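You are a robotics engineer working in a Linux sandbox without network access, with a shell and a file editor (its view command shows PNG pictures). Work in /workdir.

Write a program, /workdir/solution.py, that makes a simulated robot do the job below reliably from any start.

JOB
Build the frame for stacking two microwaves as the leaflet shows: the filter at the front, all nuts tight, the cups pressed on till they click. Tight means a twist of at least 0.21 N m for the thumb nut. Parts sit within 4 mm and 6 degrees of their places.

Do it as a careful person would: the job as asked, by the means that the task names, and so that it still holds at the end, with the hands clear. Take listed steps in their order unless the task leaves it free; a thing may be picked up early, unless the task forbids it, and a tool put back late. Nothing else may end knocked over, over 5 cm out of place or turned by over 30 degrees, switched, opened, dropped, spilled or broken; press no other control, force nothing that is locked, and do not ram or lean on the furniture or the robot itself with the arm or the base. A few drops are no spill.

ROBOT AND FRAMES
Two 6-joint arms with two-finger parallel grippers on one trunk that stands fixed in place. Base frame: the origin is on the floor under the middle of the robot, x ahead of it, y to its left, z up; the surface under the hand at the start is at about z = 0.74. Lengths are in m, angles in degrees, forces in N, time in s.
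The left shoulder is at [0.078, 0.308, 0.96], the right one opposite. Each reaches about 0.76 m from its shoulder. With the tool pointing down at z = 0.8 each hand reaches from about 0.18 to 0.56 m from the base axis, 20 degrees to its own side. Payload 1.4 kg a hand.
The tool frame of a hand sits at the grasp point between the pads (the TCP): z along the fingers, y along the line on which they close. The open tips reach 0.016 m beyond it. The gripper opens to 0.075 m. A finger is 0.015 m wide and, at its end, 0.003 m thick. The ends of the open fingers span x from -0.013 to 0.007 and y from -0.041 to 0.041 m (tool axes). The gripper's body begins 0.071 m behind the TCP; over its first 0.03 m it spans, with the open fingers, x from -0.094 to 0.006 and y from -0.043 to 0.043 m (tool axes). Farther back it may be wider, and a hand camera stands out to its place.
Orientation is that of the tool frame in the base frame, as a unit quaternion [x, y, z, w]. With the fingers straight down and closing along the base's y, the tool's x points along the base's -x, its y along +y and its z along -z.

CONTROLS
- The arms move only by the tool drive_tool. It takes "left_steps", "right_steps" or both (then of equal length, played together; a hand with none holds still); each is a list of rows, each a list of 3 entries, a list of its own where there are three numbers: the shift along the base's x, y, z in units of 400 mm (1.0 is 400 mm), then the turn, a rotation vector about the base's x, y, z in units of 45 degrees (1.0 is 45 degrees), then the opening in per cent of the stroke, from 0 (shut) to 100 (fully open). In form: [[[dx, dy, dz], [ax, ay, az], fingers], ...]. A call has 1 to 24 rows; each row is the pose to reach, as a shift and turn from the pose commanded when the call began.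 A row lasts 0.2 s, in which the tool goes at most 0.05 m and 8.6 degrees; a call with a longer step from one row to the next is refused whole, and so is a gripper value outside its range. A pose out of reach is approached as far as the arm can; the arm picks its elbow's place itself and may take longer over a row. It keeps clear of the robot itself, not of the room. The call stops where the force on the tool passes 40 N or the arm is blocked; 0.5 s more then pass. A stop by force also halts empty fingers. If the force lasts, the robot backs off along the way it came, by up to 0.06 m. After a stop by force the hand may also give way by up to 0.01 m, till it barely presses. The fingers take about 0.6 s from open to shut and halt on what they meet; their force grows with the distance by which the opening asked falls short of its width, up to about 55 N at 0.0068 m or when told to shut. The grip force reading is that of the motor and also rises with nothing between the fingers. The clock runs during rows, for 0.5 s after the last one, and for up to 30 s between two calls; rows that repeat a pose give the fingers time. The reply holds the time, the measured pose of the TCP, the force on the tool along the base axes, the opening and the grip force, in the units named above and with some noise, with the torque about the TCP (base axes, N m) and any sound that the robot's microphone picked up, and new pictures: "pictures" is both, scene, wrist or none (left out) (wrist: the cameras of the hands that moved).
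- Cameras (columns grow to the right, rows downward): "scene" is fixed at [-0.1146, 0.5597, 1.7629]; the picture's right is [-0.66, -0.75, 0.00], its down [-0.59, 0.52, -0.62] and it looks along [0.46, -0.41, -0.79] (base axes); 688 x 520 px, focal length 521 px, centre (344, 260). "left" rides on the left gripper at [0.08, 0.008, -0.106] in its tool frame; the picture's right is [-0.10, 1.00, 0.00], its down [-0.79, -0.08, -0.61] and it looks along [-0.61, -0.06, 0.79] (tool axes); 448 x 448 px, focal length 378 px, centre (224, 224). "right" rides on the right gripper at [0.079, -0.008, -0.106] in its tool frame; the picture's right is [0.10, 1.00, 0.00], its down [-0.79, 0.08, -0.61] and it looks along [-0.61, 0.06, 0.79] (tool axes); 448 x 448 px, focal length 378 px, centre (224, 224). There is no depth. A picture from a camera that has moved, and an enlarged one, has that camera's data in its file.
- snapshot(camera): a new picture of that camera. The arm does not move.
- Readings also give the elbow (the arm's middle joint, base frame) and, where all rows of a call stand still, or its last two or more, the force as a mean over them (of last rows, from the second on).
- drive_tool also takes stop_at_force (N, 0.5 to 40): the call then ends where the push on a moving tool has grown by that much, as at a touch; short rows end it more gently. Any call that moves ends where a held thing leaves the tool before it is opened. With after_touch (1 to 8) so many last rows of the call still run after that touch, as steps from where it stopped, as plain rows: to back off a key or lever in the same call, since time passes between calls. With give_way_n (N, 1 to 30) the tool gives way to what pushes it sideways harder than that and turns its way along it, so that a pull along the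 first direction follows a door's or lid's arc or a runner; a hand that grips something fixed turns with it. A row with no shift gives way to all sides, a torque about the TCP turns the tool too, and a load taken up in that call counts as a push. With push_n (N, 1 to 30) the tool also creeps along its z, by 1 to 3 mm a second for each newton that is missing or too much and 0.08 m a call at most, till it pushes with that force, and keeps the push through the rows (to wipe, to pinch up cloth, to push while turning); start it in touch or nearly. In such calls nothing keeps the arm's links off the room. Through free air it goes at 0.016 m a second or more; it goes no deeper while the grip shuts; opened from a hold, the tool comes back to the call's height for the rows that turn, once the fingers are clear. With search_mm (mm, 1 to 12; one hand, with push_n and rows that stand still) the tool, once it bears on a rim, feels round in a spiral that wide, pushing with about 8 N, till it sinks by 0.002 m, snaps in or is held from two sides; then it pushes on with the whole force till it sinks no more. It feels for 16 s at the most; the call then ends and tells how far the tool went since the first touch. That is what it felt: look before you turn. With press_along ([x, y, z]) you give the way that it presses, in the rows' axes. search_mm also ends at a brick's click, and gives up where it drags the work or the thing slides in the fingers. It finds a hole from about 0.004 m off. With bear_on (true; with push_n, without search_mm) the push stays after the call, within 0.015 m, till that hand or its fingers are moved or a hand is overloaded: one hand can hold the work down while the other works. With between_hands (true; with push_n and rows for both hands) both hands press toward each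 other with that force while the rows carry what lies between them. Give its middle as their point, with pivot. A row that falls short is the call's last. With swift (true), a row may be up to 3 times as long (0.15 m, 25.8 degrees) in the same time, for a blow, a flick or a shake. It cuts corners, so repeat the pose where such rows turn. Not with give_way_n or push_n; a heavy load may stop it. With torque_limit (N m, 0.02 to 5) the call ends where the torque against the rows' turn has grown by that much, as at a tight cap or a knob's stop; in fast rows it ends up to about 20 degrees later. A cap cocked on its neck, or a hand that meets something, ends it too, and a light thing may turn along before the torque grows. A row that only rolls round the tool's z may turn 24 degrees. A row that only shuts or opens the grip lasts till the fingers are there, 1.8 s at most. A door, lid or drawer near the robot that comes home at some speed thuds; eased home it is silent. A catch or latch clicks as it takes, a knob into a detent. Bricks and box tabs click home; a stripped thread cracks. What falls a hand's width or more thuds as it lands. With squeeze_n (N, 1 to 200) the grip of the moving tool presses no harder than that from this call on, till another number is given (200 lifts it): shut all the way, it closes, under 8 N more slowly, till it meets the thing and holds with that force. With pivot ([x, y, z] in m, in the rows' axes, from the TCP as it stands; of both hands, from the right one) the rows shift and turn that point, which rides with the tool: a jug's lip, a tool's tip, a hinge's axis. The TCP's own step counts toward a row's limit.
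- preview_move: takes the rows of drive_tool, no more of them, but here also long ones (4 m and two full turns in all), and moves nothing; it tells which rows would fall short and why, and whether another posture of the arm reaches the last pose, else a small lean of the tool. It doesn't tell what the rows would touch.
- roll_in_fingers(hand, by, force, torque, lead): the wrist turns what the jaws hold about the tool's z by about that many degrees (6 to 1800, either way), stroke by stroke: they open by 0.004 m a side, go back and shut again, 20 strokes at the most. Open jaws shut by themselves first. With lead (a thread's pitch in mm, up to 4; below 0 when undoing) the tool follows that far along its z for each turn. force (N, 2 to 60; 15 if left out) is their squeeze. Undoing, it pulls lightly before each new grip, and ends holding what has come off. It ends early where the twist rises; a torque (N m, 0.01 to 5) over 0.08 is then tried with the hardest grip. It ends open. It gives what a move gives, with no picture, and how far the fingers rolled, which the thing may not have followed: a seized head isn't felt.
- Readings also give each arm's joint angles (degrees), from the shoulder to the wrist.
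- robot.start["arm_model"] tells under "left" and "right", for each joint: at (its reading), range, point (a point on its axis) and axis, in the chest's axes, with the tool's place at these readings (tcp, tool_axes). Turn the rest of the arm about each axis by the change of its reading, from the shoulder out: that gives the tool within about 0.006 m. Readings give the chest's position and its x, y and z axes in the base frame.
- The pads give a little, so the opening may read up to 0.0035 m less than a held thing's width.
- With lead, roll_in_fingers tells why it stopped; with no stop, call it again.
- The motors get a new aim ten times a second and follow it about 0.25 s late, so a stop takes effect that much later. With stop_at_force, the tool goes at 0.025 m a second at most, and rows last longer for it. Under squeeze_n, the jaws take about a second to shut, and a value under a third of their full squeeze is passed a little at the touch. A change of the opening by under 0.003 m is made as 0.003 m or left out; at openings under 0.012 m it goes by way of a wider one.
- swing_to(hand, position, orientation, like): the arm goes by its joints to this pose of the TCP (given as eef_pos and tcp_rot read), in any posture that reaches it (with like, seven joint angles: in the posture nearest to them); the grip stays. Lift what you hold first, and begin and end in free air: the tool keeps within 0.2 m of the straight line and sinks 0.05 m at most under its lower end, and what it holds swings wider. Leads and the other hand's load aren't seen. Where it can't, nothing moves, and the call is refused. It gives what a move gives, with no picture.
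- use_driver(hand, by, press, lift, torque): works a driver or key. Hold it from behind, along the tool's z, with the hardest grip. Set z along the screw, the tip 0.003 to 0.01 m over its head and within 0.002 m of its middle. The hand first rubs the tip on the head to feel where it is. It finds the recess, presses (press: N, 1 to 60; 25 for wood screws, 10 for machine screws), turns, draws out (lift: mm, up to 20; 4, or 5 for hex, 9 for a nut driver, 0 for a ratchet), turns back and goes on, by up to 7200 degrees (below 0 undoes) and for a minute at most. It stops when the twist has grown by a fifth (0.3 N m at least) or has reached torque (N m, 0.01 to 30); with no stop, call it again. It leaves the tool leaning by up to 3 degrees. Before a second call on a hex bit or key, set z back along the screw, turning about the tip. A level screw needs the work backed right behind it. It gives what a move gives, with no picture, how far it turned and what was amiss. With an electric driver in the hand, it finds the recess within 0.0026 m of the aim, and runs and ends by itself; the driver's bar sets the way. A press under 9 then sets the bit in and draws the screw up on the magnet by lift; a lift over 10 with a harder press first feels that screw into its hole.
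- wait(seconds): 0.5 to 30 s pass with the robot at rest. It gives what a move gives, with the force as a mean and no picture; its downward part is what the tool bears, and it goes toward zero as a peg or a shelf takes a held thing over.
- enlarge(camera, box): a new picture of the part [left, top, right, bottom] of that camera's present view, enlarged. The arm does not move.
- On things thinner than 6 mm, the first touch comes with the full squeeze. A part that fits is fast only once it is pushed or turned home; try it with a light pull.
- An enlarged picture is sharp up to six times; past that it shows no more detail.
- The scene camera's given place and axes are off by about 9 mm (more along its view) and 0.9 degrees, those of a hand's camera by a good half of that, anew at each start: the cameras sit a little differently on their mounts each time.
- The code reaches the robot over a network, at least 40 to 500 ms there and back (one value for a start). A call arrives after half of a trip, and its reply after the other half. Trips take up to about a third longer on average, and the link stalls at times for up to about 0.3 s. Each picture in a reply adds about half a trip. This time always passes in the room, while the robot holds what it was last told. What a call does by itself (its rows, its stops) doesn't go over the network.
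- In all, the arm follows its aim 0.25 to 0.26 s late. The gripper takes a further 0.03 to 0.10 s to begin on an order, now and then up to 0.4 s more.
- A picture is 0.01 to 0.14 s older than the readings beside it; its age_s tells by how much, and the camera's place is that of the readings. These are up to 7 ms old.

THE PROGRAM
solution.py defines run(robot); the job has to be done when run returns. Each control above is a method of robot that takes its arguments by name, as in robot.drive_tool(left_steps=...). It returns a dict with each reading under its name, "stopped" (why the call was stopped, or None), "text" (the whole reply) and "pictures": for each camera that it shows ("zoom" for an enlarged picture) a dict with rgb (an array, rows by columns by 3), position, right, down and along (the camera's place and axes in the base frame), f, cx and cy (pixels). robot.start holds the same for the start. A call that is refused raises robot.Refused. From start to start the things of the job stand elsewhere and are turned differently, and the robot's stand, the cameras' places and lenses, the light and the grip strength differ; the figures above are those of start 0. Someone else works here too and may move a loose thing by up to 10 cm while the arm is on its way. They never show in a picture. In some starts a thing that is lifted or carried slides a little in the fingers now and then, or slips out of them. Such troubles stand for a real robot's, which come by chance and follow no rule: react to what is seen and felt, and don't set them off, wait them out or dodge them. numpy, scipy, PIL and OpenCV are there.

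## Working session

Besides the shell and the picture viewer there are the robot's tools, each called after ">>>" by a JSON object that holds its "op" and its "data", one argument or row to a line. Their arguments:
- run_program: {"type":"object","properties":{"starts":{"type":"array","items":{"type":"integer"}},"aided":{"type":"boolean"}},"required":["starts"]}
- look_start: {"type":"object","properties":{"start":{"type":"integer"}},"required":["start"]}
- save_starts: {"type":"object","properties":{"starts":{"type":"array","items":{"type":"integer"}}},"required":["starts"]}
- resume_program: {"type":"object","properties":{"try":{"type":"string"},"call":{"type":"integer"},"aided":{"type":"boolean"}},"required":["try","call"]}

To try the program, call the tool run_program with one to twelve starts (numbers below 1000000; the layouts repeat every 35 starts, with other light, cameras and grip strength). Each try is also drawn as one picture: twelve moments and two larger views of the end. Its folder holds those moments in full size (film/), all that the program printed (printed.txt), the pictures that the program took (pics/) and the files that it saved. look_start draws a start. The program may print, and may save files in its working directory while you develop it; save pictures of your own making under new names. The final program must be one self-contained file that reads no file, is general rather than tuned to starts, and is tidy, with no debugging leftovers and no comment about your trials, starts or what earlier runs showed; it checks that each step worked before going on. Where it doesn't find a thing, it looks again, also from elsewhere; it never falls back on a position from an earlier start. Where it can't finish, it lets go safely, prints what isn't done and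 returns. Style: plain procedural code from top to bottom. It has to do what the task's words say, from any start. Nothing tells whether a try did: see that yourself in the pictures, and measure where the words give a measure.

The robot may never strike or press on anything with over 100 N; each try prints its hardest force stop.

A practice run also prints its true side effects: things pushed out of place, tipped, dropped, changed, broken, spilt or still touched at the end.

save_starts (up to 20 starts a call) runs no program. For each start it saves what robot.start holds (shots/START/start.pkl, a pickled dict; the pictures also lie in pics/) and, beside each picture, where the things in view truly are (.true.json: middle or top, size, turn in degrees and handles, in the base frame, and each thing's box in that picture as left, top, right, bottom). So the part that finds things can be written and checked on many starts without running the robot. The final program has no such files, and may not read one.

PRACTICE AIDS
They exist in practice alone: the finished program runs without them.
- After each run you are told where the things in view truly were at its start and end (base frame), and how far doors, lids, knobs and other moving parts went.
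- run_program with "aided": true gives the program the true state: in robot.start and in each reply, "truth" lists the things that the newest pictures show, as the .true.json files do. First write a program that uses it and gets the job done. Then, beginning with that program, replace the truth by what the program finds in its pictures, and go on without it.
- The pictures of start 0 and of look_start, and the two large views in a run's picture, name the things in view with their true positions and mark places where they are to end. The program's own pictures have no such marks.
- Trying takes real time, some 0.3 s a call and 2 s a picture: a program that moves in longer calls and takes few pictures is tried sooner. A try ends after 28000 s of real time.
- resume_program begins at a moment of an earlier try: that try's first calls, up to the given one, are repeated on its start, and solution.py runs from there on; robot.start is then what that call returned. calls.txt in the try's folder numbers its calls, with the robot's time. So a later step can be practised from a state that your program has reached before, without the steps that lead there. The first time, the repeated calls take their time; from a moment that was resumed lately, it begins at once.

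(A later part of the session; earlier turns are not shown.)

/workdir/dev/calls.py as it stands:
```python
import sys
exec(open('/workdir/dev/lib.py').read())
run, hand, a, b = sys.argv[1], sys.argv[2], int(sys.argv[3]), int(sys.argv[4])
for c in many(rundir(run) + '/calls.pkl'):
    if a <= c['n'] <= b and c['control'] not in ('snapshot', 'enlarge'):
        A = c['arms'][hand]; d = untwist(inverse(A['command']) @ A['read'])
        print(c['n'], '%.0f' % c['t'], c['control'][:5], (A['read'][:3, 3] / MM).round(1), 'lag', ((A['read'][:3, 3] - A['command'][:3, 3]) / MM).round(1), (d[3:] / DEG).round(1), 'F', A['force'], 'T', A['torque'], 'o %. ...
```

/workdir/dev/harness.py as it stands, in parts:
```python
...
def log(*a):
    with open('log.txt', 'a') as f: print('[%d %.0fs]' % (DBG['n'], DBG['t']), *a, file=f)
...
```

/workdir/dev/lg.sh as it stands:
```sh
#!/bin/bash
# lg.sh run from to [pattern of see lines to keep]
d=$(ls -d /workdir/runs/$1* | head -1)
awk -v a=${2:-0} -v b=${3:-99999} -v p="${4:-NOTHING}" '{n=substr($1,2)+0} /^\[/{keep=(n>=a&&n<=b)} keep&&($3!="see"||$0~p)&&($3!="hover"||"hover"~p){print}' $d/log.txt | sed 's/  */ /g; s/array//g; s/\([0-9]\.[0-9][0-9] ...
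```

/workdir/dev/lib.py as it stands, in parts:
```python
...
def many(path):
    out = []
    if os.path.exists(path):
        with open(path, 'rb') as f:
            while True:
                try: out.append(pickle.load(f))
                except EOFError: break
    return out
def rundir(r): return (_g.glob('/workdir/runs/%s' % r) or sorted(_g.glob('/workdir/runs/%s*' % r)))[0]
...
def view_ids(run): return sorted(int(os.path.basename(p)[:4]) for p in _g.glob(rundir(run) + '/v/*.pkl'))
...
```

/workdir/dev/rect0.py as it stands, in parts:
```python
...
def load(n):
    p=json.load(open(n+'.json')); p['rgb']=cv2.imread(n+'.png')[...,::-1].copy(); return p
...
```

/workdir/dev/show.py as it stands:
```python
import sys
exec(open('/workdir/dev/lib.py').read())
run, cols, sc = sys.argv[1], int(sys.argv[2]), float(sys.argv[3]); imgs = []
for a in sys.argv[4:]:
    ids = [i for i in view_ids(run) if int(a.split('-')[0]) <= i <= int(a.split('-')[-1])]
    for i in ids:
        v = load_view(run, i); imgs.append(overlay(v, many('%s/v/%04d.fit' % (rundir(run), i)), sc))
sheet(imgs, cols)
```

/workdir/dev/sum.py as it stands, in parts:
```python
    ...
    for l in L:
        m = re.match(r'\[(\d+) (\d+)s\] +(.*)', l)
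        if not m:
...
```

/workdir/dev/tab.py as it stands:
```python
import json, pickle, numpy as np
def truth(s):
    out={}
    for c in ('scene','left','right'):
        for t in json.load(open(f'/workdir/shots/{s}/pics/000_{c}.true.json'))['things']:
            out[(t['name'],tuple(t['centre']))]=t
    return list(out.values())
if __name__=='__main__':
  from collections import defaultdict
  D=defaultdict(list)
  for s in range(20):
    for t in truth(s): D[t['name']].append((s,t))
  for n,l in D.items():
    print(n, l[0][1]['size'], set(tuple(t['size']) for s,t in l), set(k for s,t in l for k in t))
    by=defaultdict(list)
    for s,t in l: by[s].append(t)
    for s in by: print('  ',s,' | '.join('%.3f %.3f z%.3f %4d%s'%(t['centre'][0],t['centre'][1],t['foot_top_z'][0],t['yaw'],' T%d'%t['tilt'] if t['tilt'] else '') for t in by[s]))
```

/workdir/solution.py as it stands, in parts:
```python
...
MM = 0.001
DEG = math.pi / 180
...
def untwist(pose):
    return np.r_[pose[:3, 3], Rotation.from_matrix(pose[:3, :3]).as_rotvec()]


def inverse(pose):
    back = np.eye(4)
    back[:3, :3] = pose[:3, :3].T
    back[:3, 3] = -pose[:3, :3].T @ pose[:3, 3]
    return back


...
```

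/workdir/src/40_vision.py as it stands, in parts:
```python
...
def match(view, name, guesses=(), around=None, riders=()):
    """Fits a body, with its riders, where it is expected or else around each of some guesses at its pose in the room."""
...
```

```bash
cd /workdir; dev/lg.sh 038_start5 1323 1451 "nut|hover" | grep -v FOLLOW | cut -c1-140 | head -90
```

```text
[1323 2550s] CHECKPOINT 13 nut real 2812
[1323 2550s] grasp nut 1 24 0.6 ('right', 'steep 1', 29, 'lean 0', ([ 0., 0., 14.]), ([-22., 16., 144., 21., 90., -88.]))
[1328 2557s] see 1328 right nut 1 OK sup 0.98 n 81 sur 1.3 (1.17 2.32 4.36 | -1.19 2.36 -6.30) new ['1.05', '0.97', '0.87'] share 1.00 seen 
[1328 2557s] grasp nut 1 24 0.4 ('right', 'steep 1', 28, 'lean 0', ([ 0., -0., 14.]), ([-21., 17., 142., 23., 91., -82.]))
[1331 2564s] hover [[-2.3, 0.7, -2.1]] 0.38
[1332 2566s] hover [[-1.2, 0.3, -0.3]] 0.38
[1333 2570s] closed nut 1 14.8 of 27.6 17.1 (1.83 7.49 1.70 | -1.48 0.60 0.05)
[1334 2572s] lifted [-4.32 1.19 -2.90] [-8.33 2.83 -0.57] [ 0. 0.3 -1.9]
[1336 2573s] see 1336 right nut 1 OK sup 0.76 n 46 sur 2.6 (-1.48 -5.34 -6.08 | 17.10 -23.81 0.16) rank 2
[1339 2578s] see 1339 right nut 2 OK sup 0.80 n 15 sur 0.6 (0.07 0.04 0.06 | 0.01 -0.02 0.01) 
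[1339 2578s] see 1339 right nut 1 OK sup 0.67 n 42 sur 2.0 (1.25 1.12 0.55 | 1.38 0.15 -0.25) rank 0
[1343 2582s] see 1343 right nut 1 OK sup 0.76 n 45 sur 0.7 (0.08 0.03 0.00 | -0.01 -0.44 0.61) rank 0
[1343 2582s] at [[-2.6, -2.2, 21.8]] [0.4 0.7 1.3]
[1343 2582s] hover [[-2.6, -2.2, 6.3]] 1.22
[1344 2586s] hover [[1.4, -1.7, 0.7]] 0.49
[1345 2589s] hover [[1.3, -1.6, 0.8]] 0.48
[1346 2592s] hover [[0.0, -1.0, 0.6]] 0.34
[1347 2595s] hover [[-0.3, 0.2, 1.0]] 0.28
[1348 2597s] at [[0.7, 0.7, 15.5]] [-4.7 -3.2 15.2]
[1349 2602s] at [[1.3, 2.8, 14.2]] [-3.7 -2.8 12.6]
[1350 2608s] at [[2.1, 2.9, 14.3]] [-3.7 -4.7 12.8]
[1354 2611s] see 1354 right nut 1 OK sup 0.66 n 44 sur 0.7 (0.03 -0.01 0.03 | 0.03 -0.32 -1.07) rank 0
[1354 2611s] at [[-2.9, -1.4, 20.2]] [0.3 0.8 0.4]
[1354 2611s] hover [[-2.9, -1.4, 4.7]] 1.40
[1355 2615s] hover [[-0.9, -0.3, 2.7]] 0.93
[1356 2618s] hover [[-0.8, -0.2, 1.4]] 0.38
[1357 2621s] hover [[0.3, 0.6, 1.9]] 0.25
[1358 2624s] hover [[-0.7, -0.1, 1.3]] 0.11
[1359 2627s] hover [[0.9, 0.7, 1.8]] 0.13
[1361 2631s] at [[-0.2, 0.5, 15.9]] [-4.9 -5.4 15.3]
[1362 2637s] at [[0.6, 0.6, 16.0]] [-6.2 -4.8 15.7]
[1363 2642s] at [[2.0, 0.2, 16.0]] [-6.9 -7.1 16.3]
[1367 2646s] see 1367 right nut 1 OK sup 0.66 n 47 sur 1.6 (-0.94 0.26 -0.93 | 0.92 -3.08 -1.15) rank 1
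[1367 2646s] at [[-2.0, -1.3, 20.0]] [-0.2 0.1 0.8]
[1367 2646s] hover [[-2.0, -2.3, 4.5]] 3.86
[1368 2650s] hover [[-1.5, -0.4, 1.7]] 2.35
[1369 2653s] hover [[-0.4, 1.3, 1.1]] 1.06
[1370 2656s] hover [[-1.5, 0.8, 0.9]] 0.68
[1371 2658s] hover [[0.2, 1.5, 1.5]] 0.31
[1372 2661s] hover [[-0.5, -0.4, 0.7]] 0.13
[1374 2666s] at [[0.6, 1.6, 15.9]] [-4.4 -4.5 16.2]
[1375 2672s] at [[1.1, 2.1, 16.0]] [-8.2 -7.6 16.5]
[1376 2677s] at [[2.4, 1.8, 16.1]] [-6.8 -5.9 15.5]
[1380 2681s] see 1380 right nut 1 OK sup 0.72 n 39 sur 2.1 (-1.58 -3.40 2.00 | -19.16 9.76 10.57) rank 2
[1380 2681s] at [[-2.4, 5.3, 22.8]] [-0.7 -0.3 0.8]
[1380 2681s] hover [[-2.4, 6.3, 7.3]] 23.60
[1380 2681s] SETBACK drive_tool was refused: row 1 steps farther than a row can; nothing moved
[1383 2685s] see 1383 right nut 1 OK sup 0.62 n 50 sur 1.8 (-1.41 -0.56 -9.87 | 11.58 -13.76 0.76) rank 2
[1387 2691s] see 1387 right nut 4 OK sup 0.76 n 34 sur 0.9 (-0.28 -0.01 0.08 | -0.00 -0.09 -0.04) 
[1387 2691s] see 1387 right nut 1 OK sup 0.86 n 37 sur 2.1 (3.49 0.90 2.38 | 14.61 -15.65 -1.53) rank 2
[1387 2691s] at [[-6.3, -4.9, 23.3]] [-0.5 0.3 -0.3]
[1387 2691s] hover [[-6.4, -4.9, 7.8]] 22.22
[1387 2691s] SETBACK drive_tool was refused: row 1 steps farther than a row can; nothing moved
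[1390 2696s] see 1390 right nut 3 OK sup 0.73 n 26 sur 0.2 (-0.03 0.00 0.01 | -0.02 -0.01 -0.01) 
[1390 2696s] see 1390 right nut 1 OK sup 0.90 n 40 sur 3.0 (1.41 -0.41 0.88 | 5.92 -0.29 3.27) rank 1
[1394 2701s] see 1394 right nut 3 OK sup 0.89 n 28 sur 1.0 (0.02 -0.03 -0.13 | 0.01 0.02 0.00) 
[1394 2701s] see 1394 right nut 1 OK sup 0.78 n 40 sur 0.6 (-0.02 0.03 -0.03 | 0.26 0.12 0.40) rank 0
[1394 2701s] at [[-1.7, -1.4, 20.3]] [ 0.8 -0.7 0.6]
[1394 2701s] hover [[-1.7, -1.3, 4.8]] 0.47
[1395 2705s] hover [[0.2, -0.2, 3.3]] 0.41
[1396 2707s] hover [[1.1, 0.1, 1.9]] 0.04
[1397 2710s] hover [[-1.0, 0.2, 2.0]] 0.26
[1398 2713s] hover [[-0.6, -0.0, 1.9]] 0.19
[1399 2716s] hover [[-0.7, 0.3, 2.1]] 0.30
[1401 2721s] at [[3.6, 1.8, 6.0]] [-0.4 -1.6 0.2]
[1407 2728s] see 1407 right nut 3 OK sup 0.67 n 24 sur 0.7 (-0.04 0.01 0.08 | 0.00 -0.02 -0.00) 
[1407 2728s] see 1407 right nut 2 OK sup 0.83 n 23 sur 0.7 (-0.01 0.02 0.09 | 0.00 0.01 -0.01) 
[1407 2728s] see 1407 right nut 1 BAD sup 0.43 n 100 sur 1.8 (-1.82 1.40 0.78 | 1.48 1.20 -4.44) 
[1407 2728s] see 1407 right nut 1 OK sup 0.58 n 91 sur 4.2 (-0.51 -0.85 34.58 | -1.89 -1.33 5.48) rank 1
[1407 2728s] SEATED? nut 1 True [[2.8, 3.1, 38.6]] 5.89
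[1407 2728s] SETBACK a nut does not sit in its place
[1407 2728s] grasp nut 1 24 0.4 ('right', 'steep 2', 29, 'lean 0', ([ 0., 0., 11.]), ([ 36., 19., 109., 53., 87., -59.]))
[1411 2735s] see 1411 right nut 1 BAD sup 0.37 n 87 sur 2.1 (2.87 5.67 -0.65 | -0.30 0.38 -2.85) rank 1
[1411 2735s] SETBACK a nut is not where it was
[1414 2742s] see 1414 right nut 1 OK sup 0.80 n 49 sur 0.4 (0.37 1.61 0.98 | 0.32 0.50 0.53) new ['0.83', '0.80', '0.71'] share 1.00 seen 1.
[1414 2742s] grasp nut 1 24 4.0 ('right', 'steep 36', 28, 'lean 0', ([-2., 0., 18.]), ([ 13., 11., 158., -23., 84., 24.]))
[1418 2748s] see 1418 right nut 4 OK sup 0.89 n 18 sur 0.9 (0.04 0.01 -0.13 | -0.02 -0.01 0.01) 
[1418 2748s] see 1418 right nut 1 BAD sup 0.47 n 78 sur 2.7 (3.62 5.29 5.64 | 7.16 -3.49 -14.32) new ['0.91', '0.87', '0.80'] share 0.95 see
[1418 2748s] see 1418 right nut 1 BAD sup 0.48 n 69 sur 0.7 (-1.00 -1.80 -1.17 | 1.41 -3.40 0.67) new ['0.75', '0.73', '0.73'] share 1.00 se
[1418 2748s] SETBACK a nut is not where it was
[1421 2753s] see 1421 right nut 1 OK sup 0.84 n 50 sur 1.2 (-0.13 4.80 1.12 | -4.82 3.46 -1.54) new ['0.77', '0.63', '0.57'] share 0.97 seen
[1421 2753s] grasp nut 1 24 3.9 ('right', 'steep 34', 28, 'lean 0', ([-2., 0., 18.]), ([ 14., 10., 156., -18., 85., 24.]))
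[1425 2759s] see 1425 right nut 4 OK sup 0.72 n 18 sur 0.4 (-0.05 0.00 -0.02 | -0.01 0.02 -0.01) 
[1425 2759s] see 1425 right nut 1 BAD sup 0.58 n 78 sur 0.5 (-0.53 -0.39 2.02 | 0.91 0.01 -1.40) new ['0.94', '0.87', '0.81'] share 0.98 see
[1425 2759s] SETBACK a nut is not where it was
[1428 2764s] see 1428 right nut 1 OK sup 0.82 n 51 sur 0.9 (0.15 2.22 1.78 | -2.43 4.44 1.18) new ['0.75', '0.64', '0.57'] share 0.97 seen 1
[1428 2764s] grasp nut 1 24 3.8 ('right', 'steep 32', 28, 'lean 0', ([-2., 0., 18.]), ([ 16., 10., 154., -14., 89., 24.]))
[1432 2770s] see 1432 right nut 4 OK sup 0.78 n 18 sur 0.2 (-0.01 0.00 -0.02 | -0.02 -0.01 0.01) 
[1432 2770s] see 1432 right nut 1 OK sup 0.89 n 81 sur 2.1 (0.34 3.02 3.97 | 1.11 -14.31 0.75) new ['0.94', '0.88', '0.83'] share 0.91 seen 
[1432 2770s] grasp nut 1 24 3.7 ('right', 'steep 33', 28, 'lean 0', ([-2., 0., 18.]), ([ 16., 11., 155., -18., 89., 25.]))
```

```bash
cd /workdir; python3 dev/show.py 038_start5 3 1.0 1328 1336 1407 1411 1418 1432; python3 dev/calls.py 038_start5 right 1328 1335
```

```text
1329 2560 drive [ 264.8 -425.   821.6] lag [  4.9   0.9 -15.5] [-0.9  0.4  5.5] F [-0.5 -1.  -0.1] T [0.02, -0.05, 0.01] o 42.3 0.1
1330 2562 drive [ 261.8 -422.3  785.2] lag [ -4.6   2.7 -36.6] [-0.3 -0.4 -0.4] F [-0.9 -0.6  0.6] T [-0.03, 0.02, 0.0] o 42.3 0.1
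1331 2564 drive [ 260.1 -423.9  767.3] lag [ -0.2  -3.6 -15.5] [0.6 0.3 0.5] F [-0.5  0.5  0.7] T [-0.03, -0.02, 0.01] o 42.3 0.0
1332 2566 drive [ 261.2 -424.3  769.2] lag [3.4 0.1 2.9] [ 0.5 -0.4 -0.1] F [ 0.  -0.1  0.5] T [0.03, 0.01, -0.02] o 42.3 0.2
1333 2570 drive [ 254.7 -422.6  767.9] lag [-4.6  2.2  0.7] [-0.9  0.2  0.1] F [-0.4  1.   0.7] T [0.02, 0.07, 0.02] o 14.8 17.1
1334 2572 drive [ 254.5 -421.   829.9] lag [-4.8  3.8 62.7] [-0.8  0.   0.3] F [ 0.   0.3 -1.9] T [-0.03, -0.01, -0.01] o 14.8 17.3
1335 2573 wait [ 254.6 -421.   830. ] lag [-4.2  1.2 -2.8] [-0.7 -0.   0.1] F [-0.5 -0.3 -2.1] T [0.01, 0.0, -0.03] o 14.8 16.8
```

View /workdir/m.png

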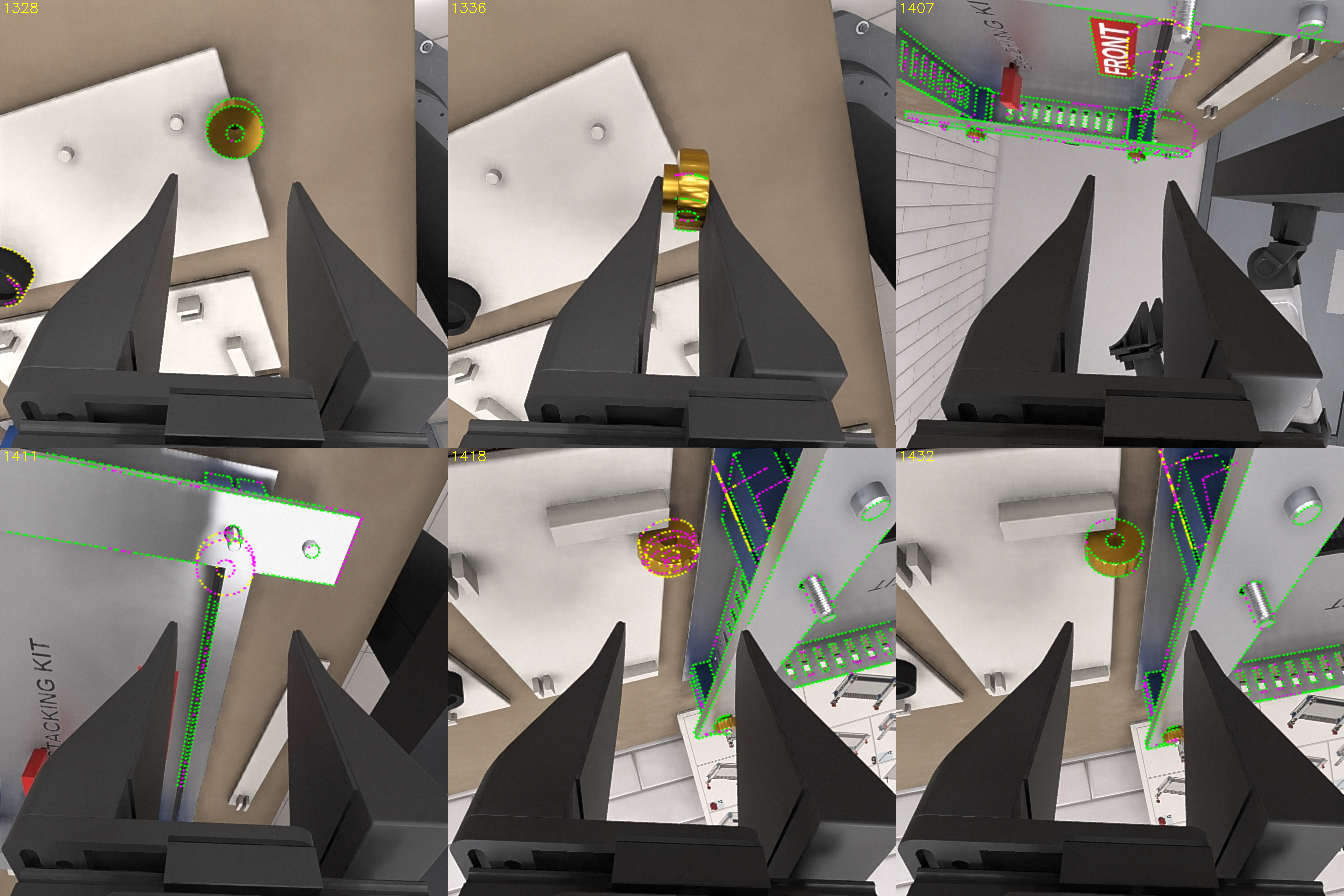

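```bash
cd /workdir; cat > dev/moves.py <<'EOF'
import sys
exec(open('/workdir/dev/lib.py').read())
run = sys.argv[1]; seen = {}
for i in view_ids(run):
    tr = pickle.load(open('%s/v/%04d.pkl' % (rundir(run), i), 'rb')).get('truth') or []
    tr = tr['things'] if isinstance(tr, dict) else tr
    for t in tr:
        if len(sys.argv) > 2 and sys.argv[2] not in t['name']: continue
        c = np.array(t['centre'])
        if c[2] > 0.79: continue
        L = seen.setdefault(t['name'], [])
        if all(np.linalg.norm(c - o) > 0.003 for o in L):
            L.append(c); print(i, t['name'], c, t['yaw'], t.get('tilt'))
EOF
python3 dev/moves.py 038_start5 nut
```

```text
9 thumb nut [0.237 0.643 0.747] 21.0 0
61 thumb nut [0.363 0.637 0.755] -90.0 0
```

```bash
cd /workdir; cat dev/tab.py | head -20; python3 - <<'EOF'
import sys
exec(open('/workdir/dev/lib.py').read())
for s in range(20):
    T = start_truth(s)
    T = T if isinstance(T, list) else list(T.values())
    print(s, [ (np.round(np.array(t['centre'])*1000).astype(int).tolist()) for t in T if 'nut' in t['name']])
EOF
grep -h "PARTS" runs/038_start5/log.txt | tr ';' '\n' | grep nut; grep "nut 1" runs/038_start5/log.txt | head
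```

```text
import json, pickle, numpy as np
def truth(s):
    out={}
    for c in ('scene','left','right'):
        for t in json.load(open(f'/workdir/shots/{s}/pics/000_{c}.true.json'))['things']:
            out[(t['name'],tuple(t['centre']))]=t
    return list(out.values())
if __name__=='__main__':
  from collections import defaultdict
  D=defaultdict(list)
  for s in range(20):
    for t in truth(s): D[t['name']].append((s,t))
  for n,l in D.items():
    print(n, l[0][1]['size'], set(tuple(t['size']) for s,t in l), set(k for s,t in l for k in t))
    by=defaultdict(list)
    for s,t in l: by[s].append(t)
    for s in by: print('  ',s,' | '.join('%.3f %.3f z%.3f %4d%s'%(t['centre'][0],t['centre'][1],t['foot_top_z'][0],t['yaw'],' T%d'%t['tilt'] if t['tilt'] else '') for t in by[s]))
0 [[318, 565, 755], [394, 549, 755]]
1 [[298, 537, 755], [369, 555, 755]]
2 [[362, 559, 755], [411, 545, 755]]
3 [[310, 645, 755], [375, 644, 755]]
4 [[238, 510, 747], [349, 544, 756]]
5 [[237, 643, 747], [363, 637, 755]]
6 [[182, 461, 747], [313, 537, 755]]
7 [[229, 603, 755], [313, 587, 755]]
8 [[364, 670, 755], [430, 640, 756]]
9 [[348, 517, 755], [413, 517, 755]]
10 [[298, 537, 755], [363, 537, 755]]
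11 [[356, 532, 755], [404, 540, 755]]
12 [[275, 635, 755], [374, 640, 755]]
13 [[235, 578, 747], [345, 535, 756]]
14 [[302, 643, 755], [367, 637, 755]]
15 [[304, 453, 751], [424, 457, 756]]
16 [[248, 537, 755], [313, 537, 755]]
17 [[312, 632, 755], [377, 633, 755]]
18 [[150, 486, 755], [238, 497, 755]]
19 [[298, 487, 755], [363, 487, 755]]
 nut 1 [261, -429, 754] T0
 nut 2 [252, 639, 746] T2
 nut 3 [379, 631, 751] T1
[64 93s]   see 0064 right nut 1 BAD sup 0.79 n 19 sur 1.8 (0.71 0.08 -0.53 | -13.29 4.91 -0.10) new ['0.73', '0.66', '0.59'] share 0.81 seen 0.25 beside 0.06
[67 97s]   see 0067 right nut 1 OK  sup 0.90 n 50 sur 0.6 (0.81 0.68 1.49 | 3.94 -0.23 -0.52) new ['0.95', '0.88', '0.81'] share 1.00 seen 1.00 beside 0.00
[73 106s]   see 0073 right nut 1 OK  sup 1.00 n 32 sur 1.4 (0.88 -1.33 1.05 | 0.63 -0.41 1.16) 
[110 160s] PARTS [4, 3, 4, 2] cup 1 [448, -377, 755] T0; cup 2 [445, -447, 755] T0; cup 3 [468, 562, 753] T0; cup 4 [484, 645, 752] T110; filter 1 [173, 115, 775] T0; long vent 1 [688, 39, 770] T0; nut 1 [261, -429, 754] T0; nut 2 [252, 639, 746] T2; nut 3 [379, 631, 751] T1; pillar 1 [351, -547, 764] T1; pillar 2 [417, -532, 764] T1; pillar 3 [283, 521, 766] T14; pillar 4 [384, 726, 762] T0; plate [457, 82, 740] T0; rail 1 [442, 406, 763] T0; rail 2 [413, -231, 764] T0; short vent 1 [454, 481, 770] T0; short vent 2 [416, -307, 770] T0; stop 1 [679, -354, 766] T86; stop 2 [723, 342, 760] T1
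[172 263s]   see 0172 right nut 1 OK  sup 0.88 n 51 sur 1.5 (-0.06 0.07 0.20 | 0.41 -0.78 2.57) 
[178 272s]   see 0178 right nut 1 OK  sup 1.00 n 37 sur 1.0 (0.36 0.10 0.32 | -0.05 0.06 -0.19) 
[1323 2550s] grasp nut 1 24 0.6 ('right', 'steep 1', 29, 'lean 0', array([ 0.,  0., 14.]), array([-22.,  16., 144.,  21.,  90., -88.]))
[1328 2557s]   see 1328 right nut 1 OK  sup 0.98 n 81 sur 1.3 (1.17 2.32 4.36 | -1.19 2.36 -6.30) new ['1.05', '0.97', '0.87'] share 1.00 seen 1.00 beside 0.00
[1328 2557s] grasp nut 1 24 0.4 ('right', 'steep 1', 28, 'lean 0', array([ 0., -0., 14.]), array([-21.,  17., 142.,  23.,  91., -82.]))
[1333 2570s] closed nut 1 14.8 of 27.6 17.1 (1.83 7.49 1.70 | -1.48 0.60 0.05)
```

```bash
cd /workdir; cat dev/slips.py; grep -H "slipped out\|left the tool" runs/*/log.txt | grep SETBACK | cut -c6-100; python3 dev/calls.py 038_start7 left 528 538; dev/lg.sh 038_start7 519 640 "filter" | cut -c1-150
```

```text
import sys
exec(open('/workdir/dev/lib.py').read())
for d in sorted(_g.glob('/workdir/runs/%s*' % sys.argv[1])):
    C = many(d + '/calls.pkl'); held = {}; picks = 0
    for c in C:
        for h, A in c['arms'].items():
            if A['held'] and h not in held: held[h] = prev; picks += 1
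            if not A['held']: held.pop(h, None)
            if 'held thing left' in c['text'] and '(%s hand' % h in c['text']:
                p = held.get(h, prev); ids = [i for i in view_ids(os.path.basename(d)) if i > c['n']][:3]; T = []
                for i in ids:
                    tr = pickle.load(open('%s/v/%04d.pkl' % (d, i), 'rb')).get('truth') or []
                    tr = tr['things'] if isinstance(tr, dict) else tr
                    T += [(t['centre'], t['tilt']) for t in tr if A['held'] and t['name'] == TRUE_NAME[A['held'].rsplit(' ', 1)[0]] and np.linalg.norm((np.array(t['centre']) - A['read'][:3, 3])[:2]) < .15]
                print(d[-11:], c['n'], 'pick', picks, A['held'], 'dt %.1f' % (c['t'] - p['t']), 'from', (p['arms'][h]['read'][:3, 3] / MM).round(), 'by', ((A['read'] - p['arms'][h]['read'])[:3, 3] / MM).round(), T[-1:])
        prev = c
    print(d[-11:], 'picks', picks)
034_start0/log.txt:[273 405s] SETBACK a pillar slipped out of the fingers
034_start12/log.txt:[260 451s] SETBACK a pillar slipped out of the fingers
034_start16/log.txt:[556 902s] SETBACK a filter slipped out of the fingers
034_start7/log.txt:[201 335s] SETBACK a pillar slipped out of the fingers
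034_start7/log.txt:[284 476s] SETBACK a long vent slipped out of the fingers
034_start8/log.txt:[197 322s] SETBACK a pillar slipped out of the fingers
038_start16/log.txt:[179 263s] SETBACK a pillar slipped out of the fingers
038_start3/log.txt:[248 477s] SETBACK a pillar slipped out of the fingers
038_start7/log.txt:[536 925s] SETBACK a filter slipped out of the fingers
528 911 drive [187.6 263.9 939.4] lag [ 0.7 -1.2 -0.5] [ 0.3 -0.8 -0.2] F [-0.4  0.6  0.2] T [-0.02, 0.01, 0.02] o 18.6 0.1
529 914 drive [199.8 107.6 863.3] lag [  12.9 -157.5  -76.6] [ 3.2 -7.6 71.6] F [-0.8  1.5  0.4] T [0.0, 0.0, 0.03] o 18.6 0.1
530 915 wait [199.8 107.6 863.3] lag [-1.9  4.4  0.1] [-0.1  0.3 -0.6] F [-1.4  1.1  0.6] T [0.03, 0.03, 0.07] o 18.6 0.0
532 919 drive [195.7 107.3 850.9] lag [ -6.    4.1 -12.3] [ 0.1  0.5 -0.5] F [-0.1 -0.1  0.9] T [0.03, 0.04, -0.03] o 18.6 0.0
533 921 drive [188.9 106.6 817.4] lag [ -5.   -0.5 -31.5] [-0.5 -0.1  0.2] F [ 1.5 -0.6  0.4] T [0.01, -0.03, -0.02] o 18.6 0.1
534 922 drive [185.1 106.2 801.9] lag [ -1.7  -0.9 -13.1] [-0.8 -0.   0.3] F [-0.2 -0.7  1.4] T [0.02, -0.01, 0.0] o 18.6 0.1
535 924 drive [192.6 105.7 802.2] lag [10.7 -1.4  3.3] [-2.7 -0.1  0.5] F [3.  0.9 4.5] T [-0.09, -0.17, 0.04] o 2.1 51.1
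536 925 drive [190.5 105.2 845.3] lag [ 8.6 -1.9 46.4] [-1.4 -0.9  0.4] F [-0.1  1.3 -2.9] T [0.03, -0.08, 0.0] o 0.0 34.6
537 926 swing [190.6 105.4 845.1] lag [ 0.1  0.2 -0.2] [-0.2  0.2  0.1] F [0. 0. 0.] T [0.02, -0.06, -0.01] o 0.0 34.3
538 928 drive [197.9  22.4 961.9] lag [  7.4 -82.8 116.6] [-18.1   9.2   8.5] F [-0.5  3.4 -1.2] T [-0.02, 0.01, -0.02] o 0.0 35.0
[519 891s] CHECKPOINT 7 short vent real 767
[523 899s] see 0523 right filter 1 OK sup 0.96 n 112 sur 0.4 (-1.19 -1.11 -0.14 | 0.22 -0.02 0.09) 
[527 907s] see 0527 left filter 1 OK sup 0.98 n 250 sur 0.6 (0.05 -0.01 0.48 | -0.02 -0.08 -0.04) 
[527 907s] grasp filter 1 22 6.5 ('left', 'steep 18', 3, 'lean 18', ([ 0., 0., 27.]), ([ 52., 24., 123., 45., 75., -38.]))
[531 915s] see 0531 left filter 1 OK sup 1.00 n 213 sur 0.6 (-0.02 0.02 0.06 | -0.10 -0.08 0.03) rank 0
[531 915s] grasp filter 1 22 6.4 ('left', 'steep 18', 3, 'lean 18', ([ 0., 0., 27.]), ([ 52., 24., 123., 45., 75., -38.]))
[535 924s] closed filter 1 2.1 of 3.0 51.1 (-0.21 5.38 -1.78 | -1.93 0.44 0.48)
[536 925s] REPLY drive_tool stopped in row 4 (left hand): the held thing left the tool; the commanded pose is now the measured one ['stopped in row 4 
[536 925s] SETBACK a filter slipped out of the fingers
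[556 956s] long filter 1.04 [0.18 0.11 0.76]
[559 961s] see 0559 right filter 1 OK sup 0.98 n 107 sur 0.8 (-0.27 0.03 -0.09 | 0.44 -0.55 -0.06) 
[563 969s] see 0563 left filter 1 OK sup 1.00 n 247 sur 1.0 (0.16 0.21 1.47 | -0.16 0.03 -0.01) 
[563 969s] grasp filter 1 22 6.7 ('right', 'steep 24', 3, 'lean 18', ([ 4., 0., 23.]), ([ 65., 46., 86., 41., 67., -18.]))
[568 980s] see 0568 right filter 1 OK sup 0.95 n 239 sur 2.2 (-0.12 0.24 1.05 | -0.23 0.44 -0.05) rank 0
[568 980s] grasp filter 1 22 7.8 ('left', 'steep 19', 3, 'lean 18', ([ 2., -0., 23.]), ([ 49., 21., 128., 39., 71., -43.]))
[573 993s] see 0573 left filter 1 OK sup 0.99 n 231 sur 1.1 (0.02 0.17 0.13 | -0.06 -0.06 0.05) rank 0
[573 993s] grasp filter 1 22 7.0 ('right', 'steep 23', 3, 'lean 18', ([ 4., 0., 23.]), ([ 65., 46., 85., 41., 67., -18.]))
[578 1006s] see 0578 right filter 1 OK sup 0.93 n 224 sur 0.9 (0.01 -0.11 -0.22 | -0.04 0.04 -0.03) rank 0
[578 1006s] grasp filter 1 22 7.9 ('left', 'steep 19', 3, 'lean 18', ([ 2., -0., 23.]), ([ 49., 21., 128., 39., 71., -43.]))
[583 1018s] see 0583 left filter 1 OK sup 1.00 n 226 sur 0.7 (0.01 0.06 0.03 | -0.04 -0.07 0.04) rank 0
[583 1018s] grasp filter 1 22 7.0 ('right', 'steep 23', 3, 'lean 18', ([ 4., 0., 23.]), ([ 65., 46., 85., 41., 67., -18.]))
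[588 1030s] see 0588 right filter 1 OK sup 0.94 n 236 sur 1.1 (-0.01 0.01 -0.29 | -0.05 0.11 -0.01) rank 0
[588 1030s] grasp filter 1 22 5.9 ('left', 'steep 19', 3, 'lean 12', ([ 4., 0., 27.]), ([ 48., 11., 138., 29., 70., -42.]))
[593 1044s] see 0593 left filter 1 OK sup 0.98 n 204 sur 0.7 (-0.02 0.01 0.04 | -0.07 0.05 0.02) rank 0
[593 1044s] SETBACK a filter is out of reach
[597 1054s] see 0597 right filter 1 OK sup 0.91 n 137 sur 0.8 (0.05 -0.01 0.08 | 0.09 -0.01 0.01) 
[601 1063s] see 0601 left filter 1 OK sup 1.00 n 242 sur 1.6 (0.10 -0.13 0.17 | 0.07 -0.06 -0.06) 
[601 1063s] grasp filter 1 22 7.0 ('right', 'steep 23', 3, 'lean 18', ([ 4., 0., 23.]), ([ 65., 46., 85., 41., 67., -18.]))
[606 1073s] see 0606 right filter 1 OK sup 0.94 n 237 sur 0.9 (-0.02 0.10 -0.06 | -0.02 0.09 -0.03) rank 0
[606 1073s] grasp filter 1 22 5.8 ('left', 'steep 19', 3, 'lean 12', ([ 4., 0., 27.]), ([ 48., 11., 138., 29., 70., -42.]))
[611 1087s] see 0611 left filter 1 OK sup 0.99 n 204 sur 1.1 (-0.00 0.04 0.00 | -0.13 -0.01 0.07) rank 0
[611 1087s] grasp filter 1 22 7.0 ('right', 'steep 23', 3, 'lean 18', ([ 4., 0., 23.]), ([ 65., 46., 85., 41., 67., -18.]))
[616 1100s] see 0616 right filter 1 OK sup 0.94 n 237 sur 0.5 (-0.01 0.02 -0.06 | 0.02 0.06 -0.01) rank 0
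[616 1100s] grasp filter 1 22 5.9 ('left', 'steep 17', 3, 'lean 15', ([ 2., -0., 27.]), ([ 50., 18., 130., 37., 73., -42.]))
[621 1114s] see 0621 left filter 1 OK sup 1.00 n 209 sur 0.4 (0.00 0.03 -0.02 | -0.05 -0.01 0.02) rank 0
[621 1114s] grasp filter 1 22 7.8 ('right', 'steep 28', 3, 'lean 18', ([ 5., 0., 23.]), ([ 64., 40., 96., 28., 65., -16.]))
[626 1126s] see 0626 right filter 1 OK sup 0.92 n 217 sur 0.5 (0.00 0.06 -0.03 | 0.01 0.04 -0.02) rank 0
[626 1126s] grasp filter 1 22 5.9 ('left', 'steep 17', 3, 'lean 15', ([ 2., -0., 27.]), ([ 50., 18., 130., 37., 73., -42.]))
[631 1140s] see 0631 left filter 1 OK sup 0.99 n 210 sur 0.4 (-0.01 -0.03 -0.05 | -0.03 -0.02 0.03) rank 0
[631 1140s] SETBACK a filter is out of reach
[635 1150s] see 0635 right filter 1 OK sup 0.89 n 131 sur 0.9 (0.11 -0.09 0.07 | 0.09 -0.02 -0.03) 
[639 1158s] see 0639 left filter 1 OK sup 0.99 n 244 sur 2.0 (0.00 -0.22 0.12 | 0.08 -0.08 -0.06) 
[639 1158s] grasp filter 1 22 7.0 ('right', 'steep 23', 3, 'lean 18', ([ 4., 0., 23.]), ([ 65., 46., 85., 41., 67., -18.]))
```

```bash
cd /workdir; python3 dev/slips.py 034; python3 dev/slips.py 038; dev/lg.sh 034_start7 278 330 "long vent" | head -20;  dev/lg.sh 034_start16 550 600 "filter" | head
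```

```text
/034_start0 271 pick 3 pillar 1 dt 1.4 from [ 280. -377.  780.] by [ 3.  0. 53.] [([0.282, -0.383, 0.765], 0)]
/034_start0 picks 6
034_start12 258 pick 2 pillar 3 dt 2.9 from [316. 785. 781.] by [ 3.  1. 96.] [([0.283, 0.699, 0.76], 90)]
034_start12 picks 4
034_start16 picks 8
/034_start2 picks 3
/034_start3 picks 3
/034_start4 picks 3
/034_start7 199 pick 3 pillar 2 dt 2.6 from [ 467. -566.  777.] by [ 1.  1. 66.] [([0.464, -0.559, 0.765], 0)]
/034_start7 282 pick 6 long vent 1 dt 1.7 from [635.  82. 799.] by [ 9.  2. 72.] [([0.65, 0.081, 0.772], 0)]
/034_start7 picks 9
/034_start8 195 pick 3 pillar 1 dt 2.3 from [ 347. -548.  777.] by [ 2. -0. 67.] [([0.337, -0.56, 0.765], 0)]
/034_start8 picks 4
038_start16 179 pick 3 pillar 1 dt 1.9 from [ 168. -533.  778.] by [ 5.  2. 73.] [([0.179, -0.544, 0.857], 0)]
038_start16 picks 22
/038_start3 248 pick 4 pillar 1 dt 3.0 from [ 360. -519.  775.] by [ 1.  0. 84.] [([0.389, -0.527, 0.765], 0)]
/038_start3 picks 13
/038_start5 picks 17
/038_start7 536 pick 9 filter 1 dt 1.4 from [193. 106. 802.] by [-2. -1. 43.] [([0.189, 0.11, 0.772], 0)]
/038_start7 picks 9
[278 468s] see 0278 left long vent 1 OK sup 0.90 n 418 sur 3.7 (0.15 1.68 0.69 | -0.20 0.11 -0.14) 
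[278 468s] grasp long vent 1 22 7.9 ('left', 'steep 31', 3, ([-5., 0., 23.]), ([12., 70., 49., 37., 70., 98.]))
[281 474s] closed long vent 1 2.7 of 3.0 50.8 (1.85 1.47 -1.87 | 0.23 1.06 -0.28)
[282 475s] REPLY drive_tool stopped in row 6 (left hand): the held thing left the tool; the commanded pose is now the measured one ['stopped in row 6 
[282 475s] lifted [0. 0. 0.] [ 5.96 1.31 -3.04] [-1.6 0.7 -2. ]
[284 476s] SETBACK a long vent slipped out of the fingers
[304 508s] long long vent 0.60 [0.64 0.08 0.77]
[307 513s] see 0307 right long vent 1 OK sup 0.90 n 525 sur 0.4 (0.97 -0.74 -0.11 | -0.38 -0.07 0.23) 
[311 522s] see 0311 left long vent 1 OK sup 0.93 n 461 sur 2.4 (1.32 -0.62 0.57 | -0.16 -0.00 0.06) 
[311 522s] grasp long vent 1 22 8.8 ('left', 'steep 38', 3, ([ 7., 0., 23.]), ([ 17., 67., 51., 32., 66., -76.]))
[315 529s] see 0315 left long vent 1 OK sup 0.54 n 481 sur 2.6 (0.81 -0.11 -0.46 | -0.11 -0.09 0.15) 
[315 529s] grasp long vent 1 22 8.6 ('left', 'steep 38', 3, ([ 7., 0., 23.]), ([ 17., 67., 51., 32., 66., -76.]))
[319 538s] closed long vent 1 2.7 of 3.0 50.9 (0.67 -1.36 -1.13 | 0.41 -0.11 0.10)
[320 541s] lifted [ -8.28 1.14 -12.66] [1.66 3.35 4.10] [-3.2 0.6 -1.9]
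[322 542s] see 0322 left long vent 1 OK sup 0.95 n 295 sur 0.0 (-0.44 -1.65 1.20 | 3.12 1.63 -0.48) rank 2
[325 546s] see 0325 left long vent 1 OK sup 0.98 n 302 sur 0.0 (0.93 1.20 2.40 | 2.70 -2.13 -0.07) rank 0
[328 553s] see 0328 right long vent 1 OK sup 0.97 n 407 sur 2.1 (-2.29 1.01 6.25 | 1.32 0.98 0.00) rank 0
[551 889s] REPLY drive_tool stopped in row 3 (left hand): the force on the tool passed its limit at 45 N (the readings are from after the stop) (hand 
[552 892s] REPLY drive_tool None ['stops so far: 1, the hardest at 45 N']
[553 898s] REPLY drive_tool None ['stops so far: 1, the hardest at 45 N']
[553 898s] closed filter 1 4.0 of 3.0 54.2 (-52.86 -46.53 -11.33 | 12.35 -8.00 0.53)
[554 901s] REPLY drive_tool None ['stops so far: 1, the hardest at 45 N']
[554 901s] lifted [ 8.12 2.15 -19.96] [ -9.18 -27.62 51.54] [ 0.1 -0.1 -1.6]
[555 902s] REPLY wait None ['stops so far: 1, the hardest at 45 N']
[556 902s] SETBACK a filter slipped out of the fingers
[557 903s] REPLY swing_to None ['stops so far: 1, the hardest at 45 N']
[558 906s] REPLY drive_tool None ['stops so far: 1, the hardest at 45 N']
```

```bash
cd /workdir; python3 - <<'EOF'
import re, glob, numpy as np, os
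from scipy.optimize import nnls
X=[];Y=[]
for d in glob.glob('runs/038*'):
    ids = sorted(int(os.path.basename(p)[:4]) for p in glob.glob(d+'/v/*.pkl'))
    last=(0,0,0)
    for m in re.finditer(r'\[(\d+) (\d+)s\] CHECKPOINT (.*) real (\d+)', open(d+'/log.txt').read()):
        n,t,r=int(m[1]),int(m[2]),int(m[4]); p=sum(last[0]<i<=n for i in ids)
        if '16' in d: print(m[3], n-last[0], t-last[1], p, r-last[2], '%.2f'%((r-last[2])/(t-last[1])))
        X.append((t-last[1], n-last[0], p)); Y.append(r-last[2]); last=(n,t,r)
print(nnls(np.array(X,float),np.array(Y,float)))
EOF
uptime; ps aux --sort=-%cpu | head -5 | cut -c1-150
```

```text
surveyed 105 147 28 103 0.70
1 pillar 28 44 5 36 0.82
2 pillar 37 57 7 46 0.81
3 pillar 43 68 7 57 0.84
4 pillar 34 66 5 56 0.85
5 long vent 64 114 16 115 1.01
6 short vent 48 73 12 59 0.81
7 short vent 89 147 22 146 0.99
8 filter 127 218 24 203 0.93
9 rail 60 93 14 74 0.80
10 rail 103 141 27 135 0.96
11 nut 107 309 10 381 1.23
12 nut 469 777 20 958 1.23
13 nut 114 301 10 324 1.08
14 nut 124 317 10 306 0.97
15 cup 50 85 7 71 0.84
16 cup 44 71 7 56 0.79
17 cup 42 65 7 54 0.83
18 cup 57 81 11 68 0.84
19 stop 182 428 19 395 0.92
20 stop 36 64 5 46 0.72
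(array([1.13955265, 0.        , 0.        ]), 417.64645482734556)
 15:11:57 up  6:35,  0 users,  load average: 0.46, 0.38, 0.30
USER       PID %CPU %MEM    VSZ   RSS TTY      STAT START   TIME COMMAND
agent     8138 33.3  0.1   7112  4228 ?        R    15:11   0:00 ps aux --sort=-%cpu
root         1  0.5  0.3  66408 14036 ?        S<Ll 08:36   2:00 /process_api --firecracker-init --addr 0.0.0.0:2024 --max-ws-buffer-size 32768 --bloc
root      3009  0.3  0.0      0     0 ?        I    10:13   1:03 [kdamond.0]
```

```bash
cd /workdir; python3 - <<'EOF'
import sys
exec(open('/workdir/dev/lib.py').read())
for run in ('038_start16', '038_start5', '038_start7', '038_start3'):
    C = many(rundir(run) + '/calls.pkl'); D = []
    for a, b in zip(C[:-1], C[1:]):
        if b['control'] == 'wait' and a['control'] == 'drive_tool':
            h = 'left' if 'left_steps' in a['args'] else 'right'
            d = untwist(inverse(a['arms'][h]['read']) @ b['arms'][h]['read'])
            D.append((np.linalg.norm(d[:3]) / MM, np.linalg.norm(d[3:]) / DEG, b['t'] - a['t']))
    D = np.array(D); print(run, len(D), np.percentile(D, (50, 90, 97, 100), axis=0).T.round(2).tolist())
    L = open(rundir(run) + '/log.txt').read(); print('hovers', L.count('hover'))
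EOF
cp runs/038_start16/solution.py /tmp/sol038.py
```

```text
038_start16 327 [[0.1, 0.33, 0.92, 2.13], [0.0, 0.16, 0.29, 0.41], [1.1, 1.1, 1.1, 1.2]]
hovers 219
038_start5 274 [[0.14, 0.42, 0.99, 2.92], [0.0, 0.16, 0.25, 0.59], [1.2, 1.2, 1.2, 1.2]]
hovers 147
038_start7 183 [[0.14, 0.37, 0.58, 0.9], [0.0, 0.15, 0.18, 0.23], [1.2, 1.2, 1.3, 1.4]]
hovers 69
038_start3 208 [[0.14, 0.52, 0.85, 1.42], [0.0, 0.16, 0.2, 0.26], [1.1, 1.2, 1.2, 1.3]]
hovers 132
```

```bash
cd /workdir; cat > dev/fits.py <<'EOF'
import sys, glob, re, ast, numpy as np
# fits.py run : for each placing, hover errors and levels reached
for d in sorted(glob.glob('/workdir/runs/%s*' % sys.argv[1])):
    out = ''; kind = None; placing = False
    for l in open(d + '/log.txt'):
        m = re.match(r'\[(\d+) (\d+)s\] +(.*)', l)
        if not m: continue
        x = m[3]
        if x.startswith('closed'):
            kind = re.match(r'closed (\D+) ', x)[1]; placing = len(sys.argv) < 3 or re.search(sys.argv[2], kind)
            if placing: out += '\n%s %s:' % (m[1], kind)
        elif x.startswith(('SEATED', 'SETBACK')) and placing: placing = False; out += ' => ' + (x[:30] if x[2] == 'T' else 'ok')
        elif placing and x.startswith('hover'):
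            o = np.array(ast.literal_eval(x[6:x.rindex(']') + 1])).reshape(-1, 3); out += ' %.1f' % np.linalg.norm(o[:, :2], axis=1).max()
        elif placing and x.startswith('at '):
            o = np.array(ast.literal_eval(x[3:x.index(']]') + 2])); out += ' [' + ','.join('%.0f' % z for z in o[:, 2]) + ']'
    print(d[-11:], out)
EOF
python3 dev/fits.py 038_start16 | cut -c1-330;python3 dev/fits.py 038_start5 | cut -c1-330;python3 dev/fits.py 038_start7 | cut -c1-330
```

```text
038_start16 
114 pillar: [19] 2.5 0.5 [2] => ok
149 pillar: [17] 3.1 1.6 0.9 0.7 [2] => ok
178 pillar: => SETBACK a pillar slipped out o
193 pillar: [19] 1.6 1.1 0.1 [2] => ok
222 pillar: [15] 3.1 0.9 0.9 1.6 0.9 1.1 [8] [1] => ok
262 long vent: [67,59] 4.7 2.3 1.9 1.3 2.0 1.4 [48,50] [40,50] [32,43] [3,-2] [3,-3] [4,-3] => ok
327 short vent: [59,58] 3.1 0.7 [42,42] [1,2] => ok
374 short vent: [54,57] 1.6 1.7 1.5 2.1 1.5 1.7 [48,52] [40,51] [35,53] [61,60] 1.2 1.6 3.4 1.1 0.9 [52,51] [52,35] [54,35] [60,60] 1.1 3.0 2.8 2.6 0.9 [44,43] [1,1] => ok
521 filter: [56,60] 5.0 1.8 0.4 [50,49] [23,50] [16,49] [51,57] 6.4 1.0 [49,49] [24,50] [16,45] [2,-0] => ok
592 rail: [38,36] 4.0 1.5 2.0 1.0 1.7 1.6 [23,22] [5,6] [5,6] [6,8] => ok
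651 rail: [38,39] 2.1 0.6 [28,28] [18,19] [5,5] [5,6] [5,6] => ok
707 rail: [42,39] 1.8 0.9 [22,22] [-0,-0] => ok
746 nut: [21] 1.5 0.6 0.9 0.9 1.5 1.8 [8] [4] => ok
855 nut: [21] 3.3 0.6 0.4 [6] => ok
1325 nut: [19] 3.4 0.1 [11] [10] [0] => ok
1438 nut: [22] 1.2 3.2 1.0 0.6 0.9 1.1 [5] => ok
1564 cup: [12] 2.9 2.6 1.3 1.1 1.9 1.3 [0] => ok
1611 cup: [15] 2.1 1.1 1.0 0.1 [-1] => ok
1655 cup: [15] 1.4 0.4 [4] [2] => ok
1696 cup: => SETBACK the cup in the hand ca
1756 stop: [20] 0.7 1.7 1.8 1.8 0.4 [10] [10] [10] [21] 1.8 2.5 1.4 1.1 0.2 0.1 [9] [10] [10] [20] 1.6 0.5 [10] [10] [10] [17] 1.7 1.9 1.8 1.9 1.3 1.7 [10] [10] [10] [22] 1.8 0.4 [10] [9] [10] [18] 1.5 1.6 1.5 1.3 1.3 1.5 [10] [10] [10] => SETBACK a stop does not go in
1938 stop: [22] 2.4 3.3 1.4 2.5 1.8 1.2 [6] [2] => ok
/038_start5 
119 stop: 2.2 => SETBACK a stop is not where it
220 pillar: [15] 2.4 0.7 0.6 1.6 0.2 [2] => ok
250 pillar: [16] 3.9 0.5 0.4 [1] => ok
281 pillar: [22] 2.0 2.7 0.6 1.4 0.6 [9] [4] [3] => ok
314 pillar: [16] 3.1 1.5 1.2 0.6 [1] => ok
350 long vent: [70,66] 2.7 0.3 [44,44] => ok
394 short vent: [61,61] 1.8 1.7 1.4 0.8 [44,45] [1,0] => ok
442 short vent: [61,60] 1.4 0.6 [43,44] [3,4] [2,2] [5,1] => ok
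519 filter: [60,60] 2.2 2.6 2.5 2.4 1.9 1.6 [28,55] [20,54] [10,56] [69,57] 2.8 2.5 2.0 1.4 2.1 1.6 [49,45] [48,38] [52,22] [52,18] [59,61] 2.2 1.6 1.9 0.9 [43,49] [37,49] [25,51] [18,52] [62,58] 4.4 2.6 1.7 2.0 1.7 1.8 [52,43] [51,32] [49,29] [48,28] [62,61] 1.8 0.5 [42,41] [1,-1] => ok
655 rail: [41,38] 3.2 2.1 2.2 1.6 1.9 1.8 [25,25] [6,6] [6,6] [6,6] => ok
712 rail: [41,39] 2.9 1.3 1.0 1.6 0.9 [28,29] [21,22] [0,0] => ok
766 rail: [40,38] 3.2 0.9 1.8 0.3 0.6 1.1 [26,29] [18,19] [0,0] => ok
813 nut: [22] 2.6 2.4 2.5 2.3 1.7 0.9 [10] [10] [0] => ok
1047 nut: [22] 1.9 0.9 1.0 0.9 0.8 0.7 [6] => ok
1079 nut: [22] 2.3 1.5 0.9 1.0 0.5 [5] => ok
1193 nut: [17] 6.4 2.2 1.0 1.9 2.4 1.5 [10] [10] [1] => ok
1333 nut: [22] 3.4 2.2 2.1 1.0 0.4 [16] [14] [14] [20] 3.2 0.9 0.8 0.7 0.7 1.1 [16] [16] [16] [20] 3.0 1.6 1.4 1.7 1.5 0.6 [16] [16] [16] [23] 6.7 => SETBACK drive_tool was refused
/038_start7 
132 stop: 1.9 2.0 1.0
155 pillar: [18] 1.4 1.1 1.7 1.1 4.6 2.8 [8] [2] => ok
189 pillar: [17] 1.9 1.4 1.3 0.6 [1] => ok
218 pillar: [18] 2.6 1.8 1.1 1.5 4.1 2.5 [8] [1] => ok
252 pillar: [18] 2.0 1.4 1.4 1.1 1.3 0.7 [0] => ok
290 long vent: [64,62] 2.8 1.5 1.6 2.1 3.3 0.9 [46,51] [22,56] [11,54] [67,62] 2.6 5.7 2.4 1.7 2.3 0.6 [50,46] [51,35] [51,30] [61,58] 1.3 2.9 1.9 1.7 1.3 0.9 [44,51] [22,55] [16,56] [65,59] 1.5 0.1 2.3 2.3 1.9 1.8 [51,45] [52,32] [50,24] [68,62] 4.0 1.6 1.1 [50,50] [51,40] [51,22] [62,59] 1.4 0.3 [46,45] [42,41] [5,0] [2,0] => 
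440 short vent: [62,61] 1.1 0.4 [42,43] [0,2] => ok
486 short vent: [61,62] 2.6 1.7 1.3 0.9 [42,43] [1,1] => ok
535 filter: => SETBACK a filter slipped out o
```

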